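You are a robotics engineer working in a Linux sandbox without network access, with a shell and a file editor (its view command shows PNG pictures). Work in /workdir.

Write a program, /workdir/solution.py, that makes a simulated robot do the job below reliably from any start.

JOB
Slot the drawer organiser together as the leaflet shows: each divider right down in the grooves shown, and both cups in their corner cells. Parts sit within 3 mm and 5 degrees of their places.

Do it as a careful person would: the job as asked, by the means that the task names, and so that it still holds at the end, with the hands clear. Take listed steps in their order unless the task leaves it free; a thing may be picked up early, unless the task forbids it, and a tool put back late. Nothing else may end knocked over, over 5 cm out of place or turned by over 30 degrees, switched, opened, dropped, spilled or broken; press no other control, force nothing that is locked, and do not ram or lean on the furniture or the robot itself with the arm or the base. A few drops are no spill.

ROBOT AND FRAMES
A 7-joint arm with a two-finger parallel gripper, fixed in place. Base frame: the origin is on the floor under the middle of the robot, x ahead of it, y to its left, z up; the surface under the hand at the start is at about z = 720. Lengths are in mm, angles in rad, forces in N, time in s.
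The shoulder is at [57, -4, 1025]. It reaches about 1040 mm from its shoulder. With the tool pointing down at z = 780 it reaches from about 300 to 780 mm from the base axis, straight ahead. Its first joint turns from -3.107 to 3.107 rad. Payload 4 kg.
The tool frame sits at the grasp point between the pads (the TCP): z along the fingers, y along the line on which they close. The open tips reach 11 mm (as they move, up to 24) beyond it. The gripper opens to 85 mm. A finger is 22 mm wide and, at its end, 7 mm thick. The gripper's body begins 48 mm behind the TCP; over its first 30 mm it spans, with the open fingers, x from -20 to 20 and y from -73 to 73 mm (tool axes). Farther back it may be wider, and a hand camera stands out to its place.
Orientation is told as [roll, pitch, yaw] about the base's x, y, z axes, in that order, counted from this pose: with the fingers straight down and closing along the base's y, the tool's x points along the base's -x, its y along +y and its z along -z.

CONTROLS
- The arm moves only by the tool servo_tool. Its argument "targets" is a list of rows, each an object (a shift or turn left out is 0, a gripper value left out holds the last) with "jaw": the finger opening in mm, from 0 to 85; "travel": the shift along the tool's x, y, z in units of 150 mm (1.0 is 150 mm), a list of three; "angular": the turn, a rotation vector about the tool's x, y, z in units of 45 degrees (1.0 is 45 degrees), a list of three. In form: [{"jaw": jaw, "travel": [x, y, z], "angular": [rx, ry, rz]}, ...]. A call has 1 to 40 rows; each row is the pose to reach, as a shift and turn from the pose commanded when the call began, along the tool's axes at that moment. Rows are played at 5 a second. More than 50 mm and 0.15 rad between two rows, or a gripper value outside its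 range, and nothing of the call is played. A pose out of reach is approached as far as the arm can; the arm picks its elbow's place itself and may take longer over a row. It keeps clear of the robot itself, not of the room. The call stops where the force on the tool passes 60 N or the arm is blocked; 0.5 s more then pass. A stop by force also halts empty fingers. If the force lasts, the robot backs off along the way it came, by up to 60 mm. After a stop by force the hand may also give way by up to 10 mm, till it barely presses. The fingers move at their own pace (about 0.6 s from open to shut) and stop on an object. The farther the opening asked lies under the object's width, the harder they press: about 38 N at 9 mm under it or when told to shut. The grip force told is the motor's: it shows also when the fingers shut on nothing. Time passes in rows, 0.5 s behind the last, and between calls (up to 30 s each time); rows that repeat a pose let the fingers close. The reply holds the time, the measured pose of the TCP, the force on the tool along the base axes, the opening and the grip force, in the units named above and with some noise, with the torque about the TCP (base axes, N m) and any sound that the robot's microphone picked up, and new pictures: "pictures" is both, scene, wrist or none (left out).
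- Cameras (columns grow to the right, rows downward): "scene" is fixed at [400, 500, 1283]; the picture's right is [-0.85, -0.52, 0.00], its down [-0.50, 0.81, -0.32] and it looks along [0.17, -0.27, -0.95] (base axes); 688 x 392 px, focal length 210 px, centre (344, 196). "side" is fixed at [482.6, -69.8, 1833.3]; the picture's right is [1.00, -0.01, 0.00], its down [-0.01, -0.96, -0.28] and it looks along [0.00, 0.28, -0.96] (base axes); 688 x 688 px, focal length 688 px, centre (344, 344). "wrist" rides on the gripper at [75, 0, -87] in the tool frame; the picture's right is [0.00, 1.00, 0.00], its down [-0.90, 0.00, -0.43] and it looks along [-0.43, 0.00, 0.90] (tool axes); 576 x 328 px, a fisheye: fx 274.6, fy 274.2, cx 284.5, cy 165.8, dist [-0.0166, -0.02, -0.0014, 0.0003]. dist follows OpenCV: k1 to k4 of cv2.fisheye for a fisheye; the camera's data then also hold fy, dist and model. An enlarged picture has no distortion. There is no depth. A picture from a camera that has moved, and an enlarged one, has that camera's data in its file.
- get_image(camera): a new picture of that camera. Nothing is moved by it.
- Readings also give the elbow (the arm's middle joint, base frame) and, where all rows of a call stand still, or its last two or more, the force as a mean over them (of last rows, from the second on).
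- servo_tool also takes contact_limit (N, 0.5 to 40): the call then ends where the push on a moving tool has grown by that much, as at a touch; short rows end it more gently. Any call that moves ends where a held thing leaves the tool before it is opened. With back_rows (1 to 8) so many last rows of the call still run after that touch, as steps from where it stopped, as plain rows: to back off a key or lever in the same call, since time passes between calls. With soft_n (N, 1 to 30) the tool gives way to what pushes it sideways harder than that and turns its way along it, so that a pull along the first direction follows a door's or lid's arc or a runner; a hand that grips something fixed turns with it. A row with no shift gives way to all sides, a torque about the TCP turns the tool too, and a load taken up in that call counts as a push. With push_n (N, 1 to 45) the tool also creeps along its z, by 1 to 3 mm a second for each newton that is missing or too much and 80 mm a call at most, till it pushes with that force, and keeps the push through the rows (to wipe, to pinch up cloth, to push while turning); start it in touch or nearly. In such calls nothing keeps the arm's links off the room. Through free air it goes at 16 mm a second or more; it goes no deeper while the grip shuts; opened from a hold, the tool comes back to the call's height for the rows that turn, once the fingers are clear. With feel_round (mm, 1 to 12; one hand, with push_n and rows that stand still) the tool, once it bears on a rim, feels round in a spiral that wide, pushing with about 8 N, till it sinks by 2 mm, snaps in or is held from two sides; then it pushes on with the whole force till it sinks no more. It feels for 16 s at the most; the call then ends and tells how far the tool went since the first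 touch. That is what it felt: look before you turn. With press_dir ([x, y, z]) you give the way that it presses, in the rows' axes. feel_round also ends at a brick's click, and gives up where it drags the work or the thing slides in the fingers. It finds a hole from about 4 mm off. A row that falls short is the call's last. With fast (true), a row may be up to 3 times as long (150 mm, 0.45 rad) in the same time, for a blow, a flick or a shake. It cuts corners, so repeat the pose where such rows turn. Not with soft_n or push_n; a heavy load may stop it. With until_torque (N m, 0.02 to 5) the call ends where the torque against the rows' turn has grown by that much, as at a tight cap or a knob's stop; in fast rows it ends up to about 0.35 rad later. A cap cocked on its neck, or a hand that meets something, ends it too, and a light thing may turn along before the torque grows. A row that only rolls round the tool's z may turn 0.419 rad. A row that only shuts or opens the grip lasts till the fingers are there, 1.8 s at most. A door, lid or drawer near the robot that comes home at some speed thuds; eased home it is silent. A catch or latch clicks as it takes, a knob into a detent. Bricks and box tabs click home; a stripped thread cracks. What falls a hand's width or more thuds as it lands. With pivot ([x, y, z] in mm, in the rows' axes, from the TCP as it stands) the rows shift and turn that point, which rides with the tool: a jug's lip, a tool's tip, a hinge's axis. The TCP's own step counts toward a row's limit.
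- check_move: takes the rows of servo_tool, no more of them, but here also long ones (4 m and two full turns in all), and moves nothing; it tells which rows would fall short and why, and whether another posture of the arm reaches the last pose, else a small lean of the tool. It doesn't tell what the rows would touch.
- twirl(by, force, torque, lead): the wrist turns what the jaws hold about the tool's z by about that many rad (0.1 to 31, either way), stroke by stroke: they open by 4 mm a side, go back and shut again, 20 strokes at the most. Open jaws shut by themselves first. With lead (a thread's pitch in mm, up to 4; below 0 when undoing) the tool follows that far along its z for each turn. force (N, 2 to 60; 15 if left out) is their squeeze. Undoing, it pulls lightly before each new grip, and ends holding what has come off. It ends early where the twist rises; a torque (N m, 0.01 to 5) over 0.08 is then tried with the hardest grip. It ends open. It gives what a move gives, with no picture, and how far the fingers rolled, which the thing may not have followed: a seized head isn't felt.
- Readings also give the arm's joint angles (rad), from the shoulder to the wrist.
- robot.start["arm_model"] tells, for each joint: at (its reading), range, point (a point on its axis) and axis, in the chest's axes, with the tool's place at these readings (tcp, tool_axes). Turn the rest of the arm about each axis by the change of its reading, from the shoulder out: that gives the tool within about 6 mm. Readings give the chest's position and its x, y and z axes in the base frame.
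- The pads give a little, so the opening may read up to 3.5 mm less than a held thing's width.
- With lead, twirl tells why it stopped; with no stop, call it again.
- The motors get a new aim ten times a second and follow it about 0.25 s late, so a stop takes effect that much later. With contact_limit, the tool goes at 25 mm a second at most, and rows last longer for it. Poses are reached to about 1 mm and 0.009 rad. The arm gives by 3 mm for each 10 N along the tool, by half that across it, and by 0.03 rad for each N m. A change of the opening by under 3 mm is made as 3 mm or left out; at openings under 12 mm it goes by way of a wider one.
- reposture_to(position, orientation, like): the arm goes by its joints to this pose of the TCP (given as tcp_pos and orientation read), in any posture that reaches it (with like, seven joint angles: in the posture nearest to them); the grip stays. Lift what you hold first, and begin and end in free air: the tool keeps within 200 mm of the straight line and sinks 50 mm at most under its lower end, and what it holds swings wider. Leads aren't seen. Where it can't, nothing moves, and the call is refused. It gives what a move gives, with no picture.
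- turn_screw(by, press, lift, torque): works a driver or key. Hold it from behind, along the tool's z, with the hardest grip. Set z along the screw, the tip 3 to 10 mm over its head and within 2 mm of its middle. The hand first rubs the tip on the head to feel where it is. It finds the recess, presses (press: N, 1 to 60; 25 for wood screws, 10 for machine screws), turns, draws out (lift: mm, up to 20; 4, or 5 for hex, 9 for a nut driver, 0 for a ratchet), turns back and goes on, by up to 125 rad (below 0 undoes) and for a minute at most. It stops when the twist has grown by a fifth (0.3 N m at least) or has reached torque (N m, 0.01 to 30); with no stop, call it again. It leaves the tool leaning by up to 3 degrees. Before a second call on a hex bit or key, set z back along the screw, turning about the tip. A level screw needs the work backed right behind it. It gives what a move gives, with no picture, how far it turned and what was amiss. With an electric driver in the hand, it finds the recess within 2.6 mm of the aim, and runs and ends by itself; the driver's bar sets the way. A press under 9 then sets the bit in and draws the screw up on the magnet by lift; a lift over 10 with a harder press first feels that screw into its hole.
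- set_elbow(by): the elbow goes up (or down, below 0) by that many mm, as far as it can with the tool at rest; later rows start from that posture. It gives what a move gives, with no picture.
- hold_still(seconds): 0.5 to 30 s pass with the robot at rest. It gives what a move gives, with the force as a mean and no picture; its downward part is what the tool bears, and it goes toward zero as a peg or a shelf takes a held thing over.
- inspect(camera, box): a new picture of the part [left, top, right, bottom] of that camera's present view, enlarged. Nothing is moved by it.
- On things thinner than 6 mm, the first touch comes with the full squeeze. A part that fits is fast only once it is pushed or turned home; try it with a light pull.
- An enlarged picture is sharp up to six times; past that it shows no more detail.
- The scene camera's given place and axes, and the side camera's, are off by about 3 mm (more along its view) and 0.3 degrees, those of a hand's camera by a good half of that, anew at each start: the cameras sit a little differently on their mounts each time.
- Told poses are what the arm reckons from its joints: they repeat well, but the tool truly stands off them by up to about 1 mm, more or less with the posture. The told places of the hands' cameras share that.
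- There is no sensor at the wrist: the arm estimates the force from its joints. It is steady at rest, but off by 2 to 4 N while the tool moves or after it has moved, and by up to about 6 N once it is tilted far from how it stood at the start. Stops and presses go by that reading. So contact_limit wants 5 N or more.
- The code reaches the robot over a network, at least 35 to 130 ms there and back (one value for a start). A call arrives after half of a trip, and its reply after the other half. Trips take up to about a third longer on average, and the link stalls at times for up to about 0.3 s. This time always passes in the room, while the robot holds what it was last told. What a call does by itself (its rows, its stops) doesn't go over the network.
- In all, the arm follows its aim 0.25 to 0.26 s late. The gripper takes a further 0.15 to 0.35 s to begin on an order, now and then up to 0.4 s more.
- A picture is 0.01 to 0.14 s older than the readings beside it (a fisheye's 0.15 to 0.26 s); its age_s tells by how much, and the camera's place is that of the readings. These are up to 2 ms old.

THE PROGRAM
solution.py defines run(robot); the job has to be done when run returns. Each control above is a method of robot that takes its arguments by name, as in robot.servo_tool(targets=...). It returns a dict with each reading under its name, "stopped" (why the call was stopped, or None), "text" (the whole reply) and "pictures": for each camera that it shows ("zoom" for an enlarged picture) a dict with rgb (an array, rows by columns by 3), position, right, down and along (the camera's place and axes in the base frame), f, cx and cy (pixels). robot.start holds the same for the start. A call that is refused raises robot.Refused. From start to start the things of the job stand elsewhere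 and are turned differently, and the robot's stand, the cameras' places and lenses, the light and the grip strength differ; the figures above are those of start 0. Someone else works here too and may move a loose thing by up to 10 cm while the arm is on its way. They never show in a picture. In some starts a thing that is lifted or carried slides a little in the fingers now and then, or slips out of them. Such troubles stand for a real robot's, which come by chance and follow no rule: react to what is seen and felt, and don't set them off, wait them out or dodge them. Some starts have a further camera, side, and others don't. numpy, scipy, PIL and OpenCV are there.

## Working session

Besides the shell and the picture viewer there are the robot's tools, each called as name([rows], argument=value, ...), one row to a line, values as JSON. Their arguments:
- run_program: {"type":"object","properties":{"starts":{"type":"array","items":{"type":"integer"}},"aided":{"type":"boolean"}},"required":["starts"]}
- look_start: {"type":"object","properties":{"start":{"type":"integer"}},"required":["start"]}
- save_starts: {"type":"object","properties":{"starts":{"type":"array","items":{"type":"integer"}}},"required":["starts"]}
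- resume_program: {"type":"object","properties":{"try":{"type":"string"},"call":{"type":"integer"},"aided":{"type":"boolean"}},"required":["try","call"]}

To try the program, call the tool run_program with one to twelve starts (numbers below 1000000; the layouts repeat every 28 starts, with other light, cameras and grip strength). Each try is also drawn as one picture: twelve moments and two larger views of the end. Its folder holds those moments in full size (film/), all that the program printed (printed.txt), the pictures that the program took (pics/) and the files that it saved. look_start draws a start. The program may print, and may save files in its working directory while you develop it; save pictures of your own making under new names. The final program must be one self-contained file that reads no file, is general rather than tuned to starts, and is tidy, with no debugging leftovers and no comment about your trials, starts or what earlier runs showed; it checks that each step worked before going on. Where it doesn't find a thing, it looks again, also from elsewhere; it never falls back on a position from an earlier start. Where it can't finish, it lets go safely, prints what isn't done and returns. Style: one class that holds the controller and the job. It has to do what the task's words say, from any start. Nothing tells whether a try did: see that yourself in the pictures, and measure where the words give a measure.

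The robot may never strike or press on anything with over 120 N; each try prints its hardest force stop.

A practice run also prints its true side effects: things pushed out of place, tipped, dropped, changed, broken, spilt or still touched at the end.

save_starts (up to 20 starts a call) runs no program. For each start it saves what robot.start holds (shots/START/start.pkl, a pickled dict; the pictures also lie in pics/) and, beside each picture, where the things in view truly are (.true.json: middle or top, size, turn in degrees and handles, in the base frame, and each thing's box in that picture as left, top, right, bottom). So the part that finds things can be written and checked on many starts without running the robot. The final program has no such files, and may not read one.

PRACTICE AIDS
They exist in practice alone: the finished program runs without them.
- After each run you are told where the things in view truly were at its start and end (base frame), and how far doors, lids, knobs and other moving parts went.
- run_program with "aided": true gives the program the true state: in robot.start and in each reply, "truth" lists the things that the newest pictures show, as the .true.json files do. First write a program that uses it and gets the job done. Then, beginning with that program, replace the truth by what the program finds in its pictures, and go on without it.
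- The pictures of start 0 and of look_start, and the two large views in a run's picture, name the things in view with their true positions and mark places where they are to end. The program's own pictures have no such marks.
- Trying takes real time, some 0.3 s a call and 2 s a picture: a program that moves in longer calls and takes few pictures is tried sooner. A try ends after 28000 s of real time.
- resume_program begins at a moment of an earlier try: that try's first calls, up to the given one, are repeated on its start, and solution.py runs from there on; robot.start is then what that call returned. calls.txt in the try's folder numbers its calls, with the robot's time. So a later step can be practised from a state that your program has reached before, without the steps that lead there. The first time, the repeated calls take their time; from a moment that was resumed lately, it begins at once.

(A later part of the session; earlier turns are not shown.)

```bash
cd /workdir; cat > lay.py <<'E'
import json,glob,pickle,numpy as np
for s in range(28):
    th={}
    for c in ['scene','wrist','side']:
        try: t=json.load(open(f'shots/{s}/pics/000_{c}.true.json'))['things']
        except Exception as e: continue
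        for x in t: th[(x['name'],tuple(x.get('centre',[0])))]=x
    d=pickle.load(open(f'shots/{s}/start.pkl','rb'))
    cr=[x for x in th.values() if 'cross' in x['name']]
    c=np.mean([x['centre'] for x in cr],0)
    print('==',s,'c',c, len(cr), len(th))
    a=np.radians(-45); R=np.array([[np.cos(a),np.sin(a)],[-np.sin(a),np.cos(a)]])
    nom={'cross divider':[(228,0),(-228,0)],'long divider':[(0,134),(0,-134)],'short divider':[(-280,60),(-280,-55),(280,60),(280,-55),(335,-55)],'bamboo drawer tray':[(0,0)],'organiser kit board':[(0,0)]}
    for x in sorted(th.values(),key=lambda x:x['name']):
        if 'size' not in x: print('   ',x); continue
        p=R@(np.array(x['centre'][:2])-c[:2])
        if x['name'] in nom and min(np.hypot(*(p-q)) for q in nom[x['name']])<2.5 and x['tilt']==0 and x['yaw']==-45: continue
        print('   ',x['name'],np.round(p),x['centre'][2],x['size'],(x['yaw']+45+180)%360-180,x['tilt'], 'r=%.0f'%np.hypot(*x['centre'][:2]))
E
python3 lay.py
```

```text
== 0 c [534.  194.5 752. ] 2 13
    square cup [-424.   79.] 752.0 [52.0, 52.0, 54.0] -18.0 15 r=622
    square cup [362. 109.] 759.0 [52.0, 52.0, 54.0] 171.0 0 r=867
== 1 c [463. 336. 752.] 2 11
    square cup [-350.   98.] 759.0 [52.0, 52.0, 54.0] 153.0 0 r=712
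    square cup [346.  60.] 759.0 [52.0, 52.0, 54.0] 0.0 0 r=762
== 2 c [498.5 371.  752. ] 2 12
    square cup [-416.   55.] 754.0 [52.0, 52.0, 54.0] 136.0 13 r=745
    square cup [345.  60.] 759.0 [52.0, 52.0, 54.0] 0.0 0 r=803
== 3 c [534. 336. 752.] 2 13
    square cup [-355.   71.] 759.0 [52.0, 52.0, 54.0] -34.0 0 r=719
    square cup [358.  61.] 759.0 [52.0, 52.0, 54.0] -23.0 0 r=840
== 4 c [534. 336. 752.] 2 11
    square cup [-340.   78.] 759.0 [52.0, 52.0, 54.0] -135.0 0 r=722
    square cup [379.  82.] 759.0 [52.0, 52.0, 54.0] -78.0 0 r=869
== 5 c [498.5 371.  752. ] 2 11
    square cup [-344.   82.] 759.0 [52.0, 52.0, 54.0] -6.0 0 r=741
    square cup [381.  71.] 759.0 [52.0, 52.0, 54.0] -27.0 0 r=832
== 6 c [569.  229.5 752. ] 2 11
    square cup [-381.   78.] 759.0 [52.0, 52.0, 54.0] 71.0 0 r=658
    square cup [422.  92.] 752.0 [52.0, 52.0, 54.0] 171.0 15 r=933
== 7 c [498.5 371.  752. ] 2 13
    square cup [-386.   55.] 759.0 [52.0, 52.0, 54.0] 143.0 0 r=732
    square cup [418. 121.] 753.0 [52.0, 52.0, 54.0] -164.0 18 r=894
== 8 c [498.5 300.5 752. ] 2 13
    square cup [-351.  109.] 759.0 [52.0, 52.0, 54.0] 9.0 0 r=706
    square cup [389.  94.] 759.0 [52.0, 52.0, 54.0] -96.0 0 r=845
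== 9 c [463. 265. 752.] 2 12
    long divider [  7. 168.] 740.0 [345.0, 10.0, 40.0] -177.0 0 r=699
    {'name': 'orange t-shirt', 'centre': [830.0, -156.0, 764.0], 'corners': [[822.0, -58.0, 781.0], [716.0, -170.0, 723.0], [889.0, -306.0, 727.0], [961.0, -168.0, 722.0]], 'top_z': 864.0, 'own_corners': [[770.0, -228.0, 723.0], [825.0, -136.0, 722.0], [864.0, -304.0, 732.0], [740.0, -163.0, 721.0]], 'lies_open': 0.12, 'neck': [931.0, -101.0, 725.0], 'box': [435, 20, 554, 141]}
    square cup [-412.   74.] 754.0 [52.0, 52.0, 54.0] 39.0 14 r=648
    square cup [364.  83.] 759.0 [52.0, 52.0, 54.0] -147.0 0 r=782
== 10 c [463. 336. 752.] 2 11
    square cup [-419.  111.] 747.0 [52.0, 52.0, 54.0] -86.0 0 r=752
    square cup [346.  60.] 759.0 [52.0, 52.0, 54.0] 0.0 0 r=762
== 11 c [569.  300.5 752. ] 2 13
    square cup [-360.  119.] 759.0 [52.0, 52.0, 54.0] 5.0 0 r=753
    square cup [418. 106.] 753.0 [52.0, 52.0, 54.0] -174.0 16 r=943
== 12 c [534.  194.5 752. ] 2 13
    square cup [-412.   81.] 754.0 [52.0, 52.0, 54.0] 173.0 20 r=620
    square cup [360. 118.] 759.0 [52.0, 52.0, 54.0] 65.0 0 r=872
== 13 c [428.  300.5 752. ] 2 14
    organiser leaflet [  5. 343.] 853.0 [420.0, 193.0, 265.0] -7.0 0 r=864
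    square cup [-358.  119.] 759.0 [52.0, 52.0, 54.0] 137.0 0 r=689
    square cup [370.  63.] 759.0 [52.0, 52.0, 54.0] -86.0 0 r=739
== 14 c [534. 336. 752.] 2 13
    square cup [-419.   72.] 753.0 [52.0, 52.0, 54.0] -17.0 18 r=742
    square cup [387. 117.] 759.0 [52.0, 52.0, 54.0] 70.0 0 r=902
== 15 c [569.  300.5 752. ] 2 11
    square cup [-369.   64.] 759.0 [52.0, 52.0, 54.0] -87.0 0 r=702
    square cup [415. 101.] 754.0 [52.0, 52.0, 54.0] -142.0 13 r=937
== 16 c [463.  406.5 752. ] 2 13
    square cup [-415.  108.] 754.0 [52.0, 52.0, 54.0] 60.0 13 r=814
    square cup [385.  60.] 759.0 [52.0, 52.0, 54.0] -52.0 0 r=798
== 17 c [498.5 371.  752. ] 2 13
    square cup [-417.  118.] 753.0 [52.0, 52.0, 54.0] -10.0 17 r=802
    square cup [360.  71.] 759.0 [52.0, 52.0, 54.0] -88.0 0 r=820
== 18 c [569.  300.5 752. ] 2 13
    square cup [-360.   70.] 759.0 [52.0, 52.0, 54.0] 125.0 0 r=705
    square cup [345.  60.] 759.0 [52.0, 52.0, 54.0] 0.0 0 r=862
== 19 c [534. 265. 752.] 2 14
    {'name': 'orange t-shirt', 'centre': [901.0, -156.0, 764.0], 'corners': [[892.0, -58.0, 781.0], [787.0, -170.0, 723.0], [960.0, -306.0, 727.0], [1032.0, -168.0, 722.0]], 'top_z': 864.0, 'own_corners': [[840.0, -228.0, 723.0], [895.0, -136.0, 722.0], [935.0, -304.0, 732.0], [810.0, -163.0, 721.0]], 'lies_open': 0.12, 'neck': [1001.0, -101.0, 725.0], 'box': [433, 586, 595, 688]}
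    square cup [-376.  103.] 759.0 [52.0, 52.0, 54.0] -96.0 0 r=694
    square cup [373.  75.] 759.0 [52.0, 52.0, 54.0] 28.0 0 r=853
== 20 c [498.5 300.5 752. ] 2 12
    square cup [-346.  115.] 759.0 [52.0, 52.0, 54.0] 23.0 0 r=710
    square cup [364.  57.] 759.0 [52.0, 52.0, 54.0] 94.0 0 r=800
== 21 c [534. 265. 752.] 2 11
    square cup [-340.  110.] 759.0 [52.0, 52.0, 54.0] 161.0 0 r=691
    square cup [346.  85.] 759.0 [52.0, 52.0, 54.0] -3.0 0 r=843
== 22 c [498.5 371.  752. ] 2 13
    long divider [ -2. 168.] 740.0 [345.0, 10.0, 40.0] -178.0 0 r=788
    square cup [-346.   75.] 759.0 [52.0, 52.0, 54.0] 121.0 0 r=736
    square cup [418. 101.] 753.0 [52.0, 52.0, 54.0] 83.0 17 r=877
== 23 c [498.5 229.5 752. ] 2 14
    {'name': 'orange t-shirt', 'centre': [866.0, -192.0, 764.0], 'corners': [[857.0, -93.0, 781.0], [752.0, -205.0, 723.0], [924.0, -342.0, 727.0], [997.0, -203.0, 722.0]], 'top_z': 864.0, 'own_corners': [[805.0, -263.0, 723.0], [860.0, -171.0, 722.0], [900.0, -340.0, 732.0], [775.0, -198.0, 721.0]], 'lies_open': 0.12, 'neck': [966.0, -136.0, 725.0], 'box': [401, 10, 494, 125]}
    square cup [-376.   95.] 759.0 [52.0, 52.0, 54.0] -66.0 0 r=638
    square cup [420. 108.] 752.0 [52.0, 52.0, 54.0] 86.0 15 r=872
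== 24 c [428.  300.5 752. ] 2 14
    organiser leaflet [101. 313.] 853.0 [420.0, 193.0, 265.0] 15.0 0 r=850
    square cup [-341.  105.] 759.0 [52.0, 52.0, 54.0] -103.0 0 r=669
    square cup [381.  72.] 759.0 [52.0, 52.0, 54.0] -4.0 0 r=752
== 25 c [534. 265. 752.] 2 11
    square cup [-337.  114.] 759.0 [52.0, 52.0, 54.0] -16.0 0 r=695
    square cup [368.  93.] 759.0 [52.0, 52.0, 54.0] 73.0 0 r=863
== 26 c [463. 336. 752.] 2 13
    square cup [-369.  116.] 759.0 [52.0, 52.0, 54.0] 177.0 0 r=736
    square cup [410.  69.] 755.0 [52.0, 52.0, 54.0] 127.0 15 r=808
== 27 c [463. 336. 752.] 2 13
    square cup [-380.   76.] 759.0 [52.0, 52.0, 54.0] 42.0 0 r=703
    square cup [354. 102.] 759.0 [52.0, 52.0, 54.0] 70.0 0 r=801
```

View /workdir/v/scene0.png

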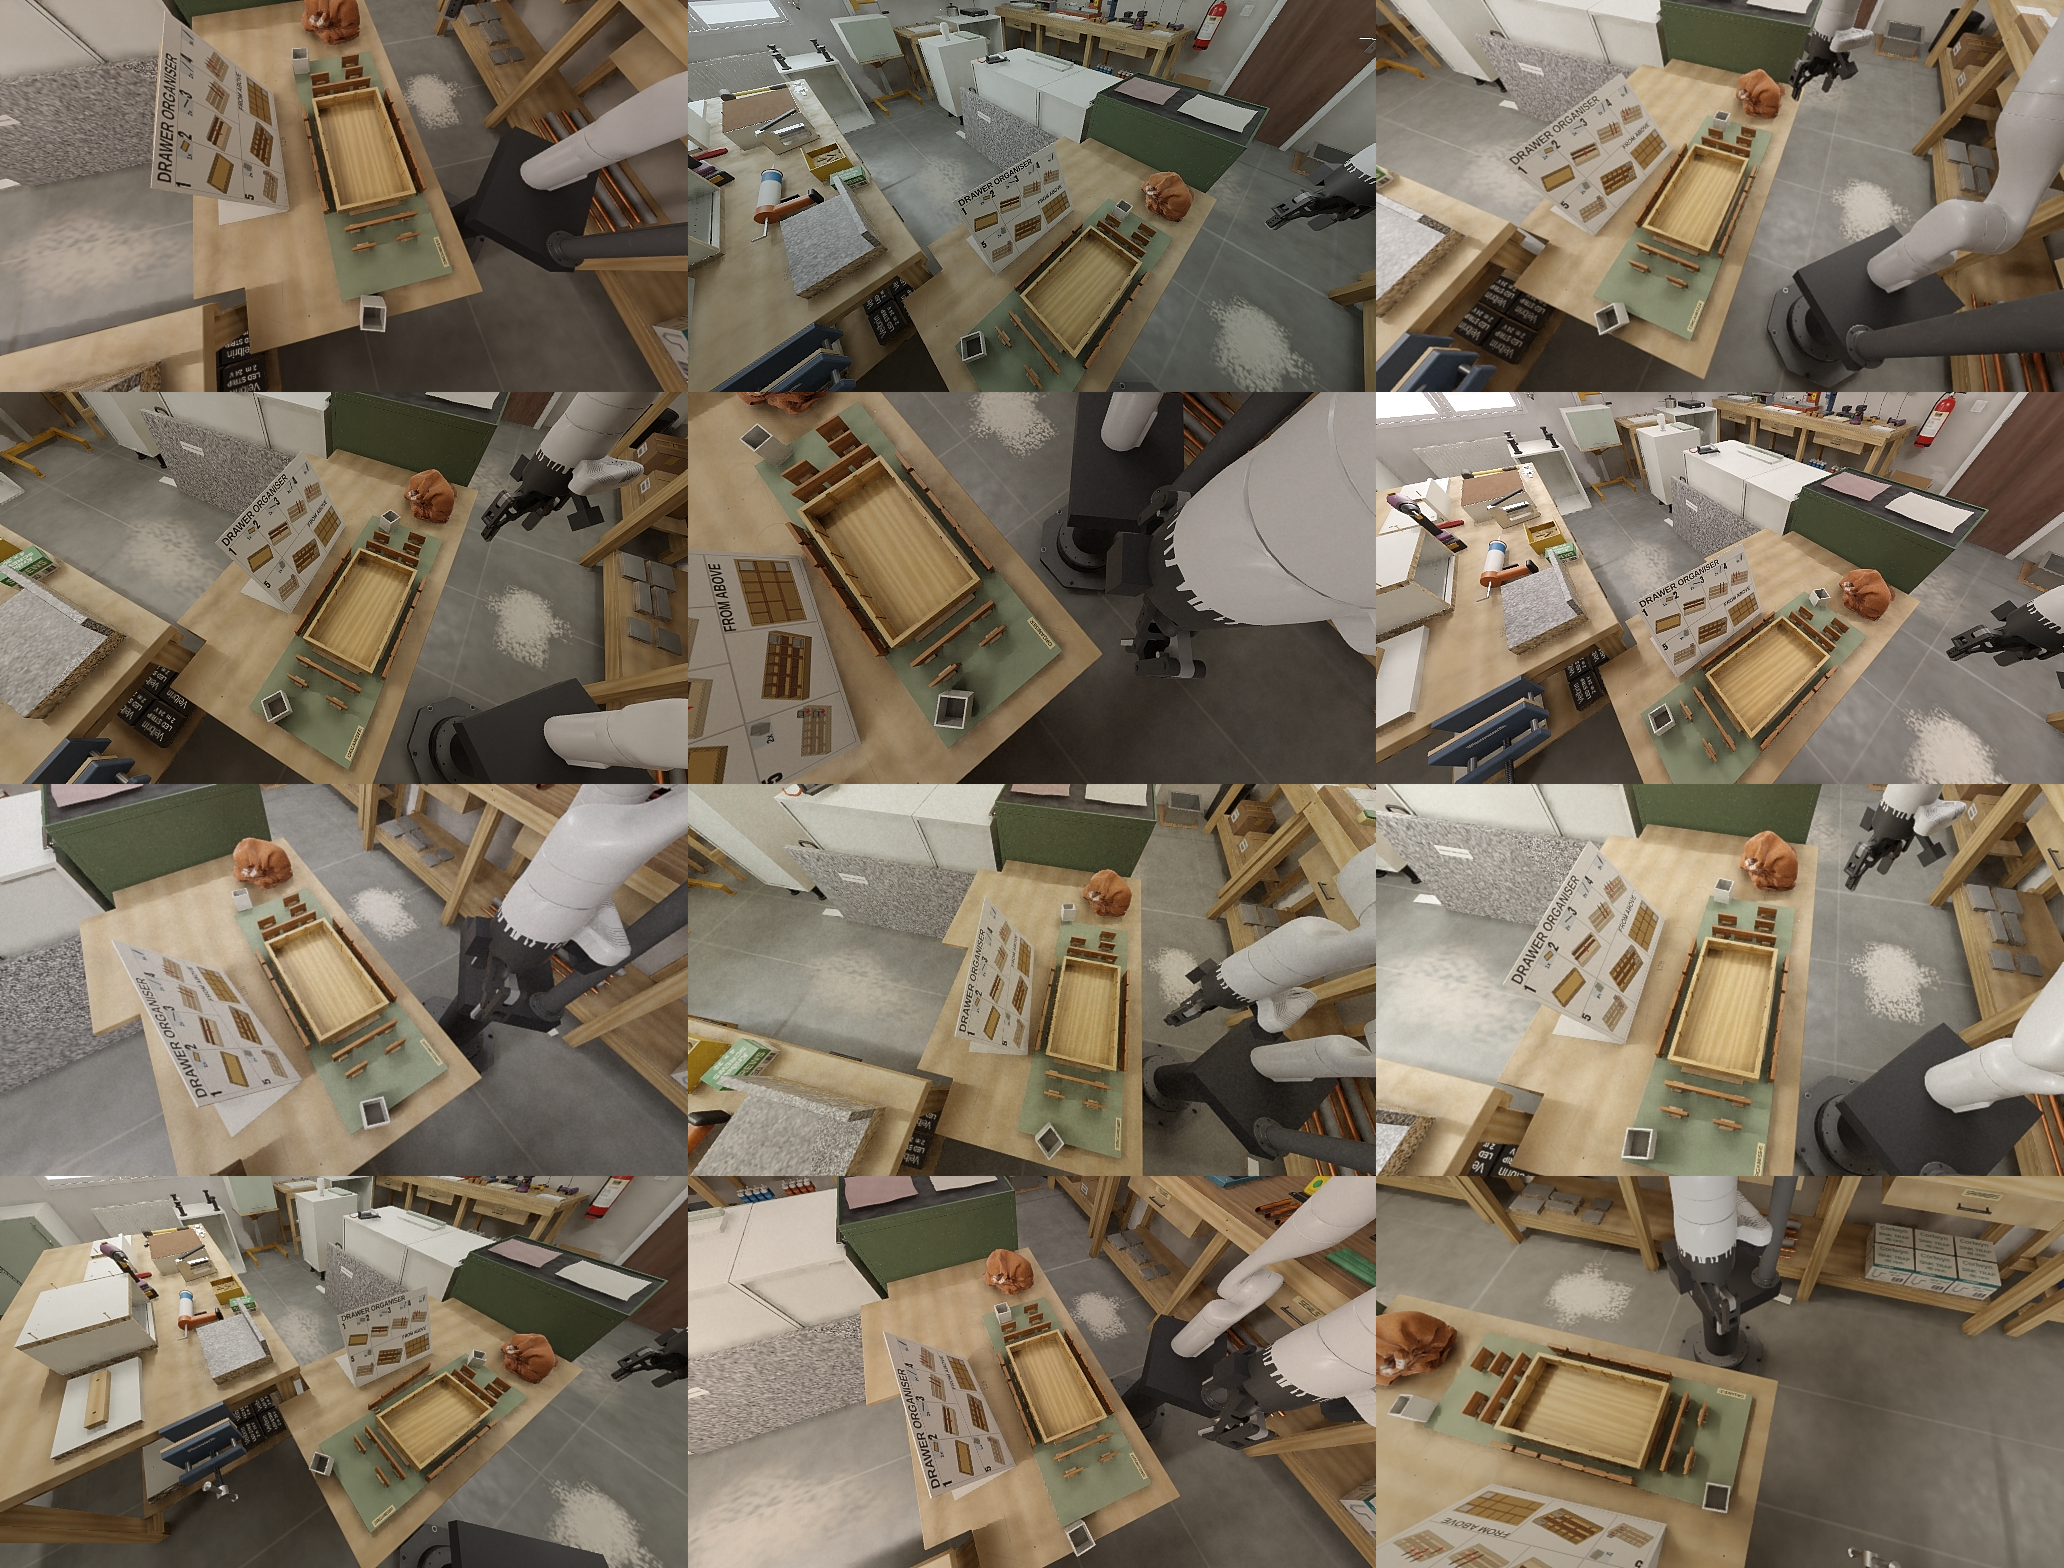

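View /workdir/v/leaf0.png

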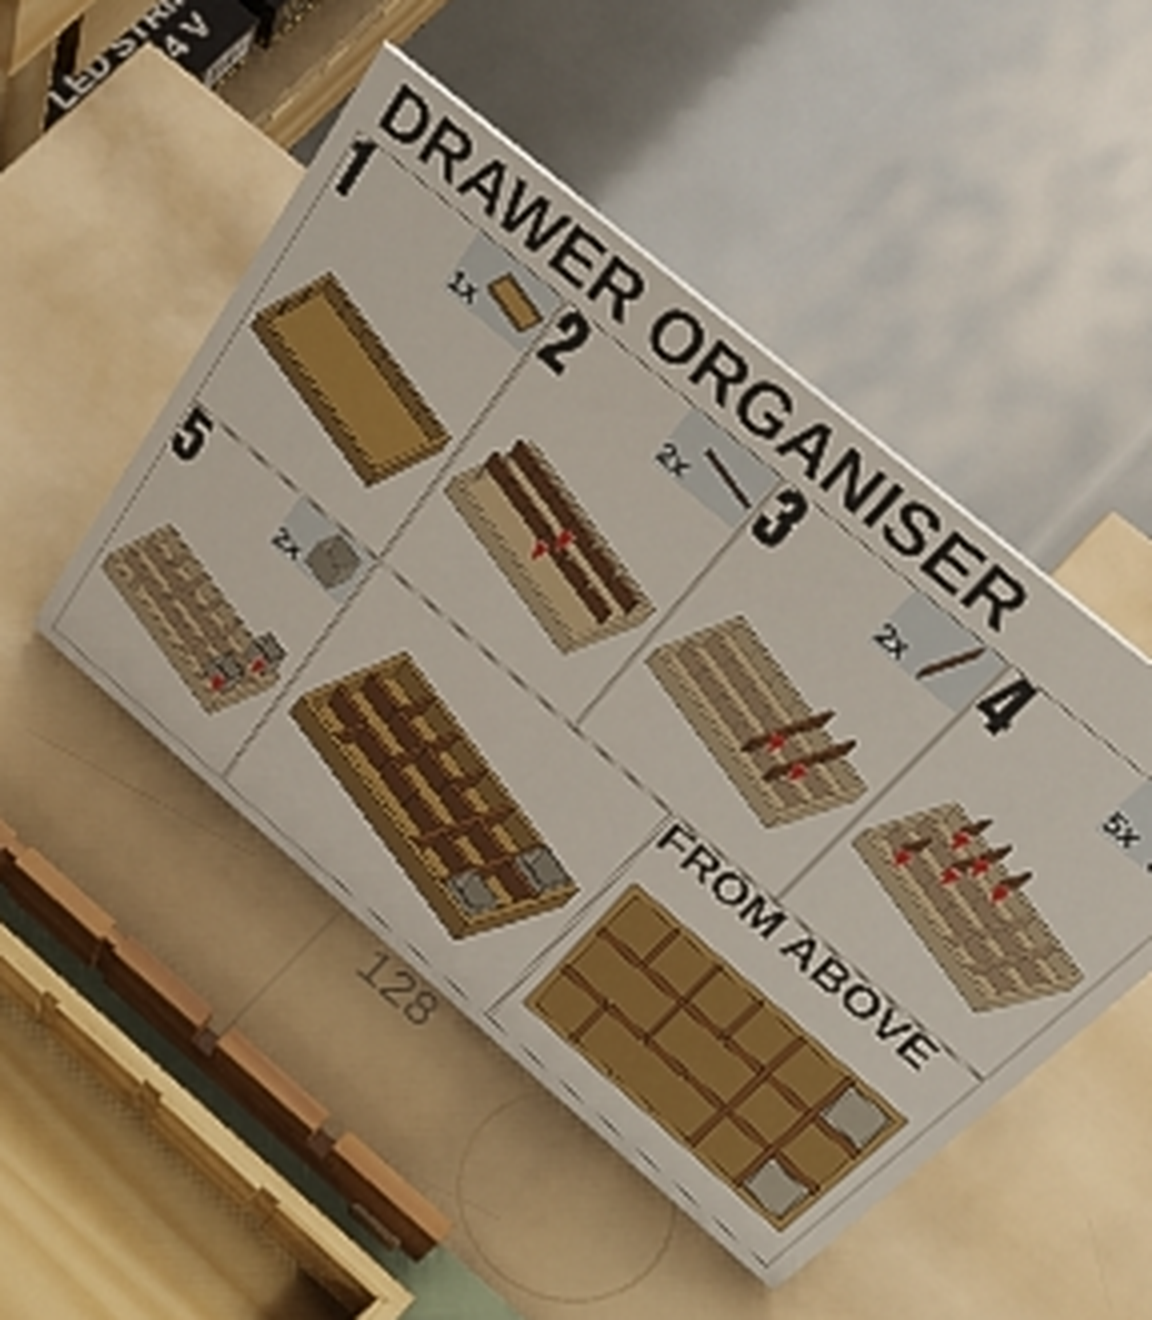

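```bash
cd /workdir; python3 -c "
from PIL import Image
for k,rng in enumerate([range(0,6),range(6,12),range(12,18),range(18,24),range(24,28)]):
    W=Image.new('RGB',(688*3,688*2))
    for i,s in enumerate(rng):
        W.paste(Image.open(f'shots/{s}/pics/000_side.png'),(688*(i%3),688*(i//3)))
    W.save(f'v/side{k}.png')
"; grep -o '{"name": "long divider"[^}]*}' shots/9/pics/000_side.true.json shots/22/pics/000_side.true.json;  grep -o '{"name": "organiser leaflet"[^}]*}' shots/*/pics/*.true.json
```

```text
shots/9/pics/000_side.true.json:{"name": "long divider", "centre": [368.0, 170.0, 752.0], "size": [345.0, 10.0, 40.0], "yaw": -45.0, "tilt": 0, "foot_top_z": [732.0, 772.0], "box": [340, 263, 444, 440]}
shots/9/pics/000_side.true.json:{"name": "long divider", "centre": [587.0, 379.0, 740.0], "size": [345.0, 10.0, 40.0], "yaw": 138.0, "tilt": 0, "foot_top_z": [720.0, 760.0], "box": [193, 182, 296, 353]}
shots/22/pics/000_side.true.json:{"name": "long divider", "centre": [404.0, 276.0, 752.0], "size": [345.0, 10.0, 40.0], "yaw": -45.0, "tilt": 0, "foot_top_z": [732.0, 772.0], "box": [254, 383, 467, 403]}
shots/22/pics/000_side.true.json:{"name": "long divider", "centre": [616.0, 491.0, 740.0], "size": [345.0, 10.0, 40.0], "yaw": 137.0, "tilt": 0, "foot_top_z": [720.0, 760.0], "box": [254, 219, 447, 247]}
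shots/13/pics/000_scene.true.json:{"name": "organiser leaflet", "centre": [674.0, 540.0, 853.0], "size": [420.0, 193.0, 265.0], "yaw": -52.0, "tilt": 0, "foot_top_z": [720.0, 985.0], "box": [140, 78, 260, 159]}
shots/13/pics/000_side.true.json:{"name": "organiser leaflet", "centre": [674.0, 540.0, 853.0], "size": [420.0, 193.0, 265.0], "yaw": -52.0, "tilt": 0, "foot_top_z": [720.0, 985.0], "box": [342, 38, 652, 336]}
shots/13/pics/000_wrist.true.json:{"name": "organiser leaflet", "centre": [674.0, 540.0, 853.0], "size": [420.0, 193.0, 265.0], "yaw": -52.0, "tilt": 0, "foot_top_z": [720.0, 985.0], "box": [299, 99, 577, 389]}
shots/24/pics/000_scene.true.json:{"name": "organiser leaflet", "centre": [721.0, 450.0, 853.0], "size": [420.0, 193.0, 265.0], "yaw": -30.0, "tilt": 0, "foot_top_z": [720.0, 985.0], "box": [79, 335, 275, 392]}
shots/24/pics/000_side.true.json:{"name": "organiser leaflet", "centre": [721.0, 450.0, 853.0], "size": [420.0, 193.0, 265.0], "yaw": -30.0, "tilt": 0, "foot_top_z": [720.0, 985.0], "box": [199, 72, 463, 339]}
shots/24/pics/000_wrist.true.json:{"name": "organiser leaflet", "centre": [721.0, 450.0, 853.0], "size": [420.0, 193.0, 265.0], "yaw": -30.0, "tilt": 0, "foot_top_z": [720.0, 985.0], "box": [284, 128, 538, 363]}
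```

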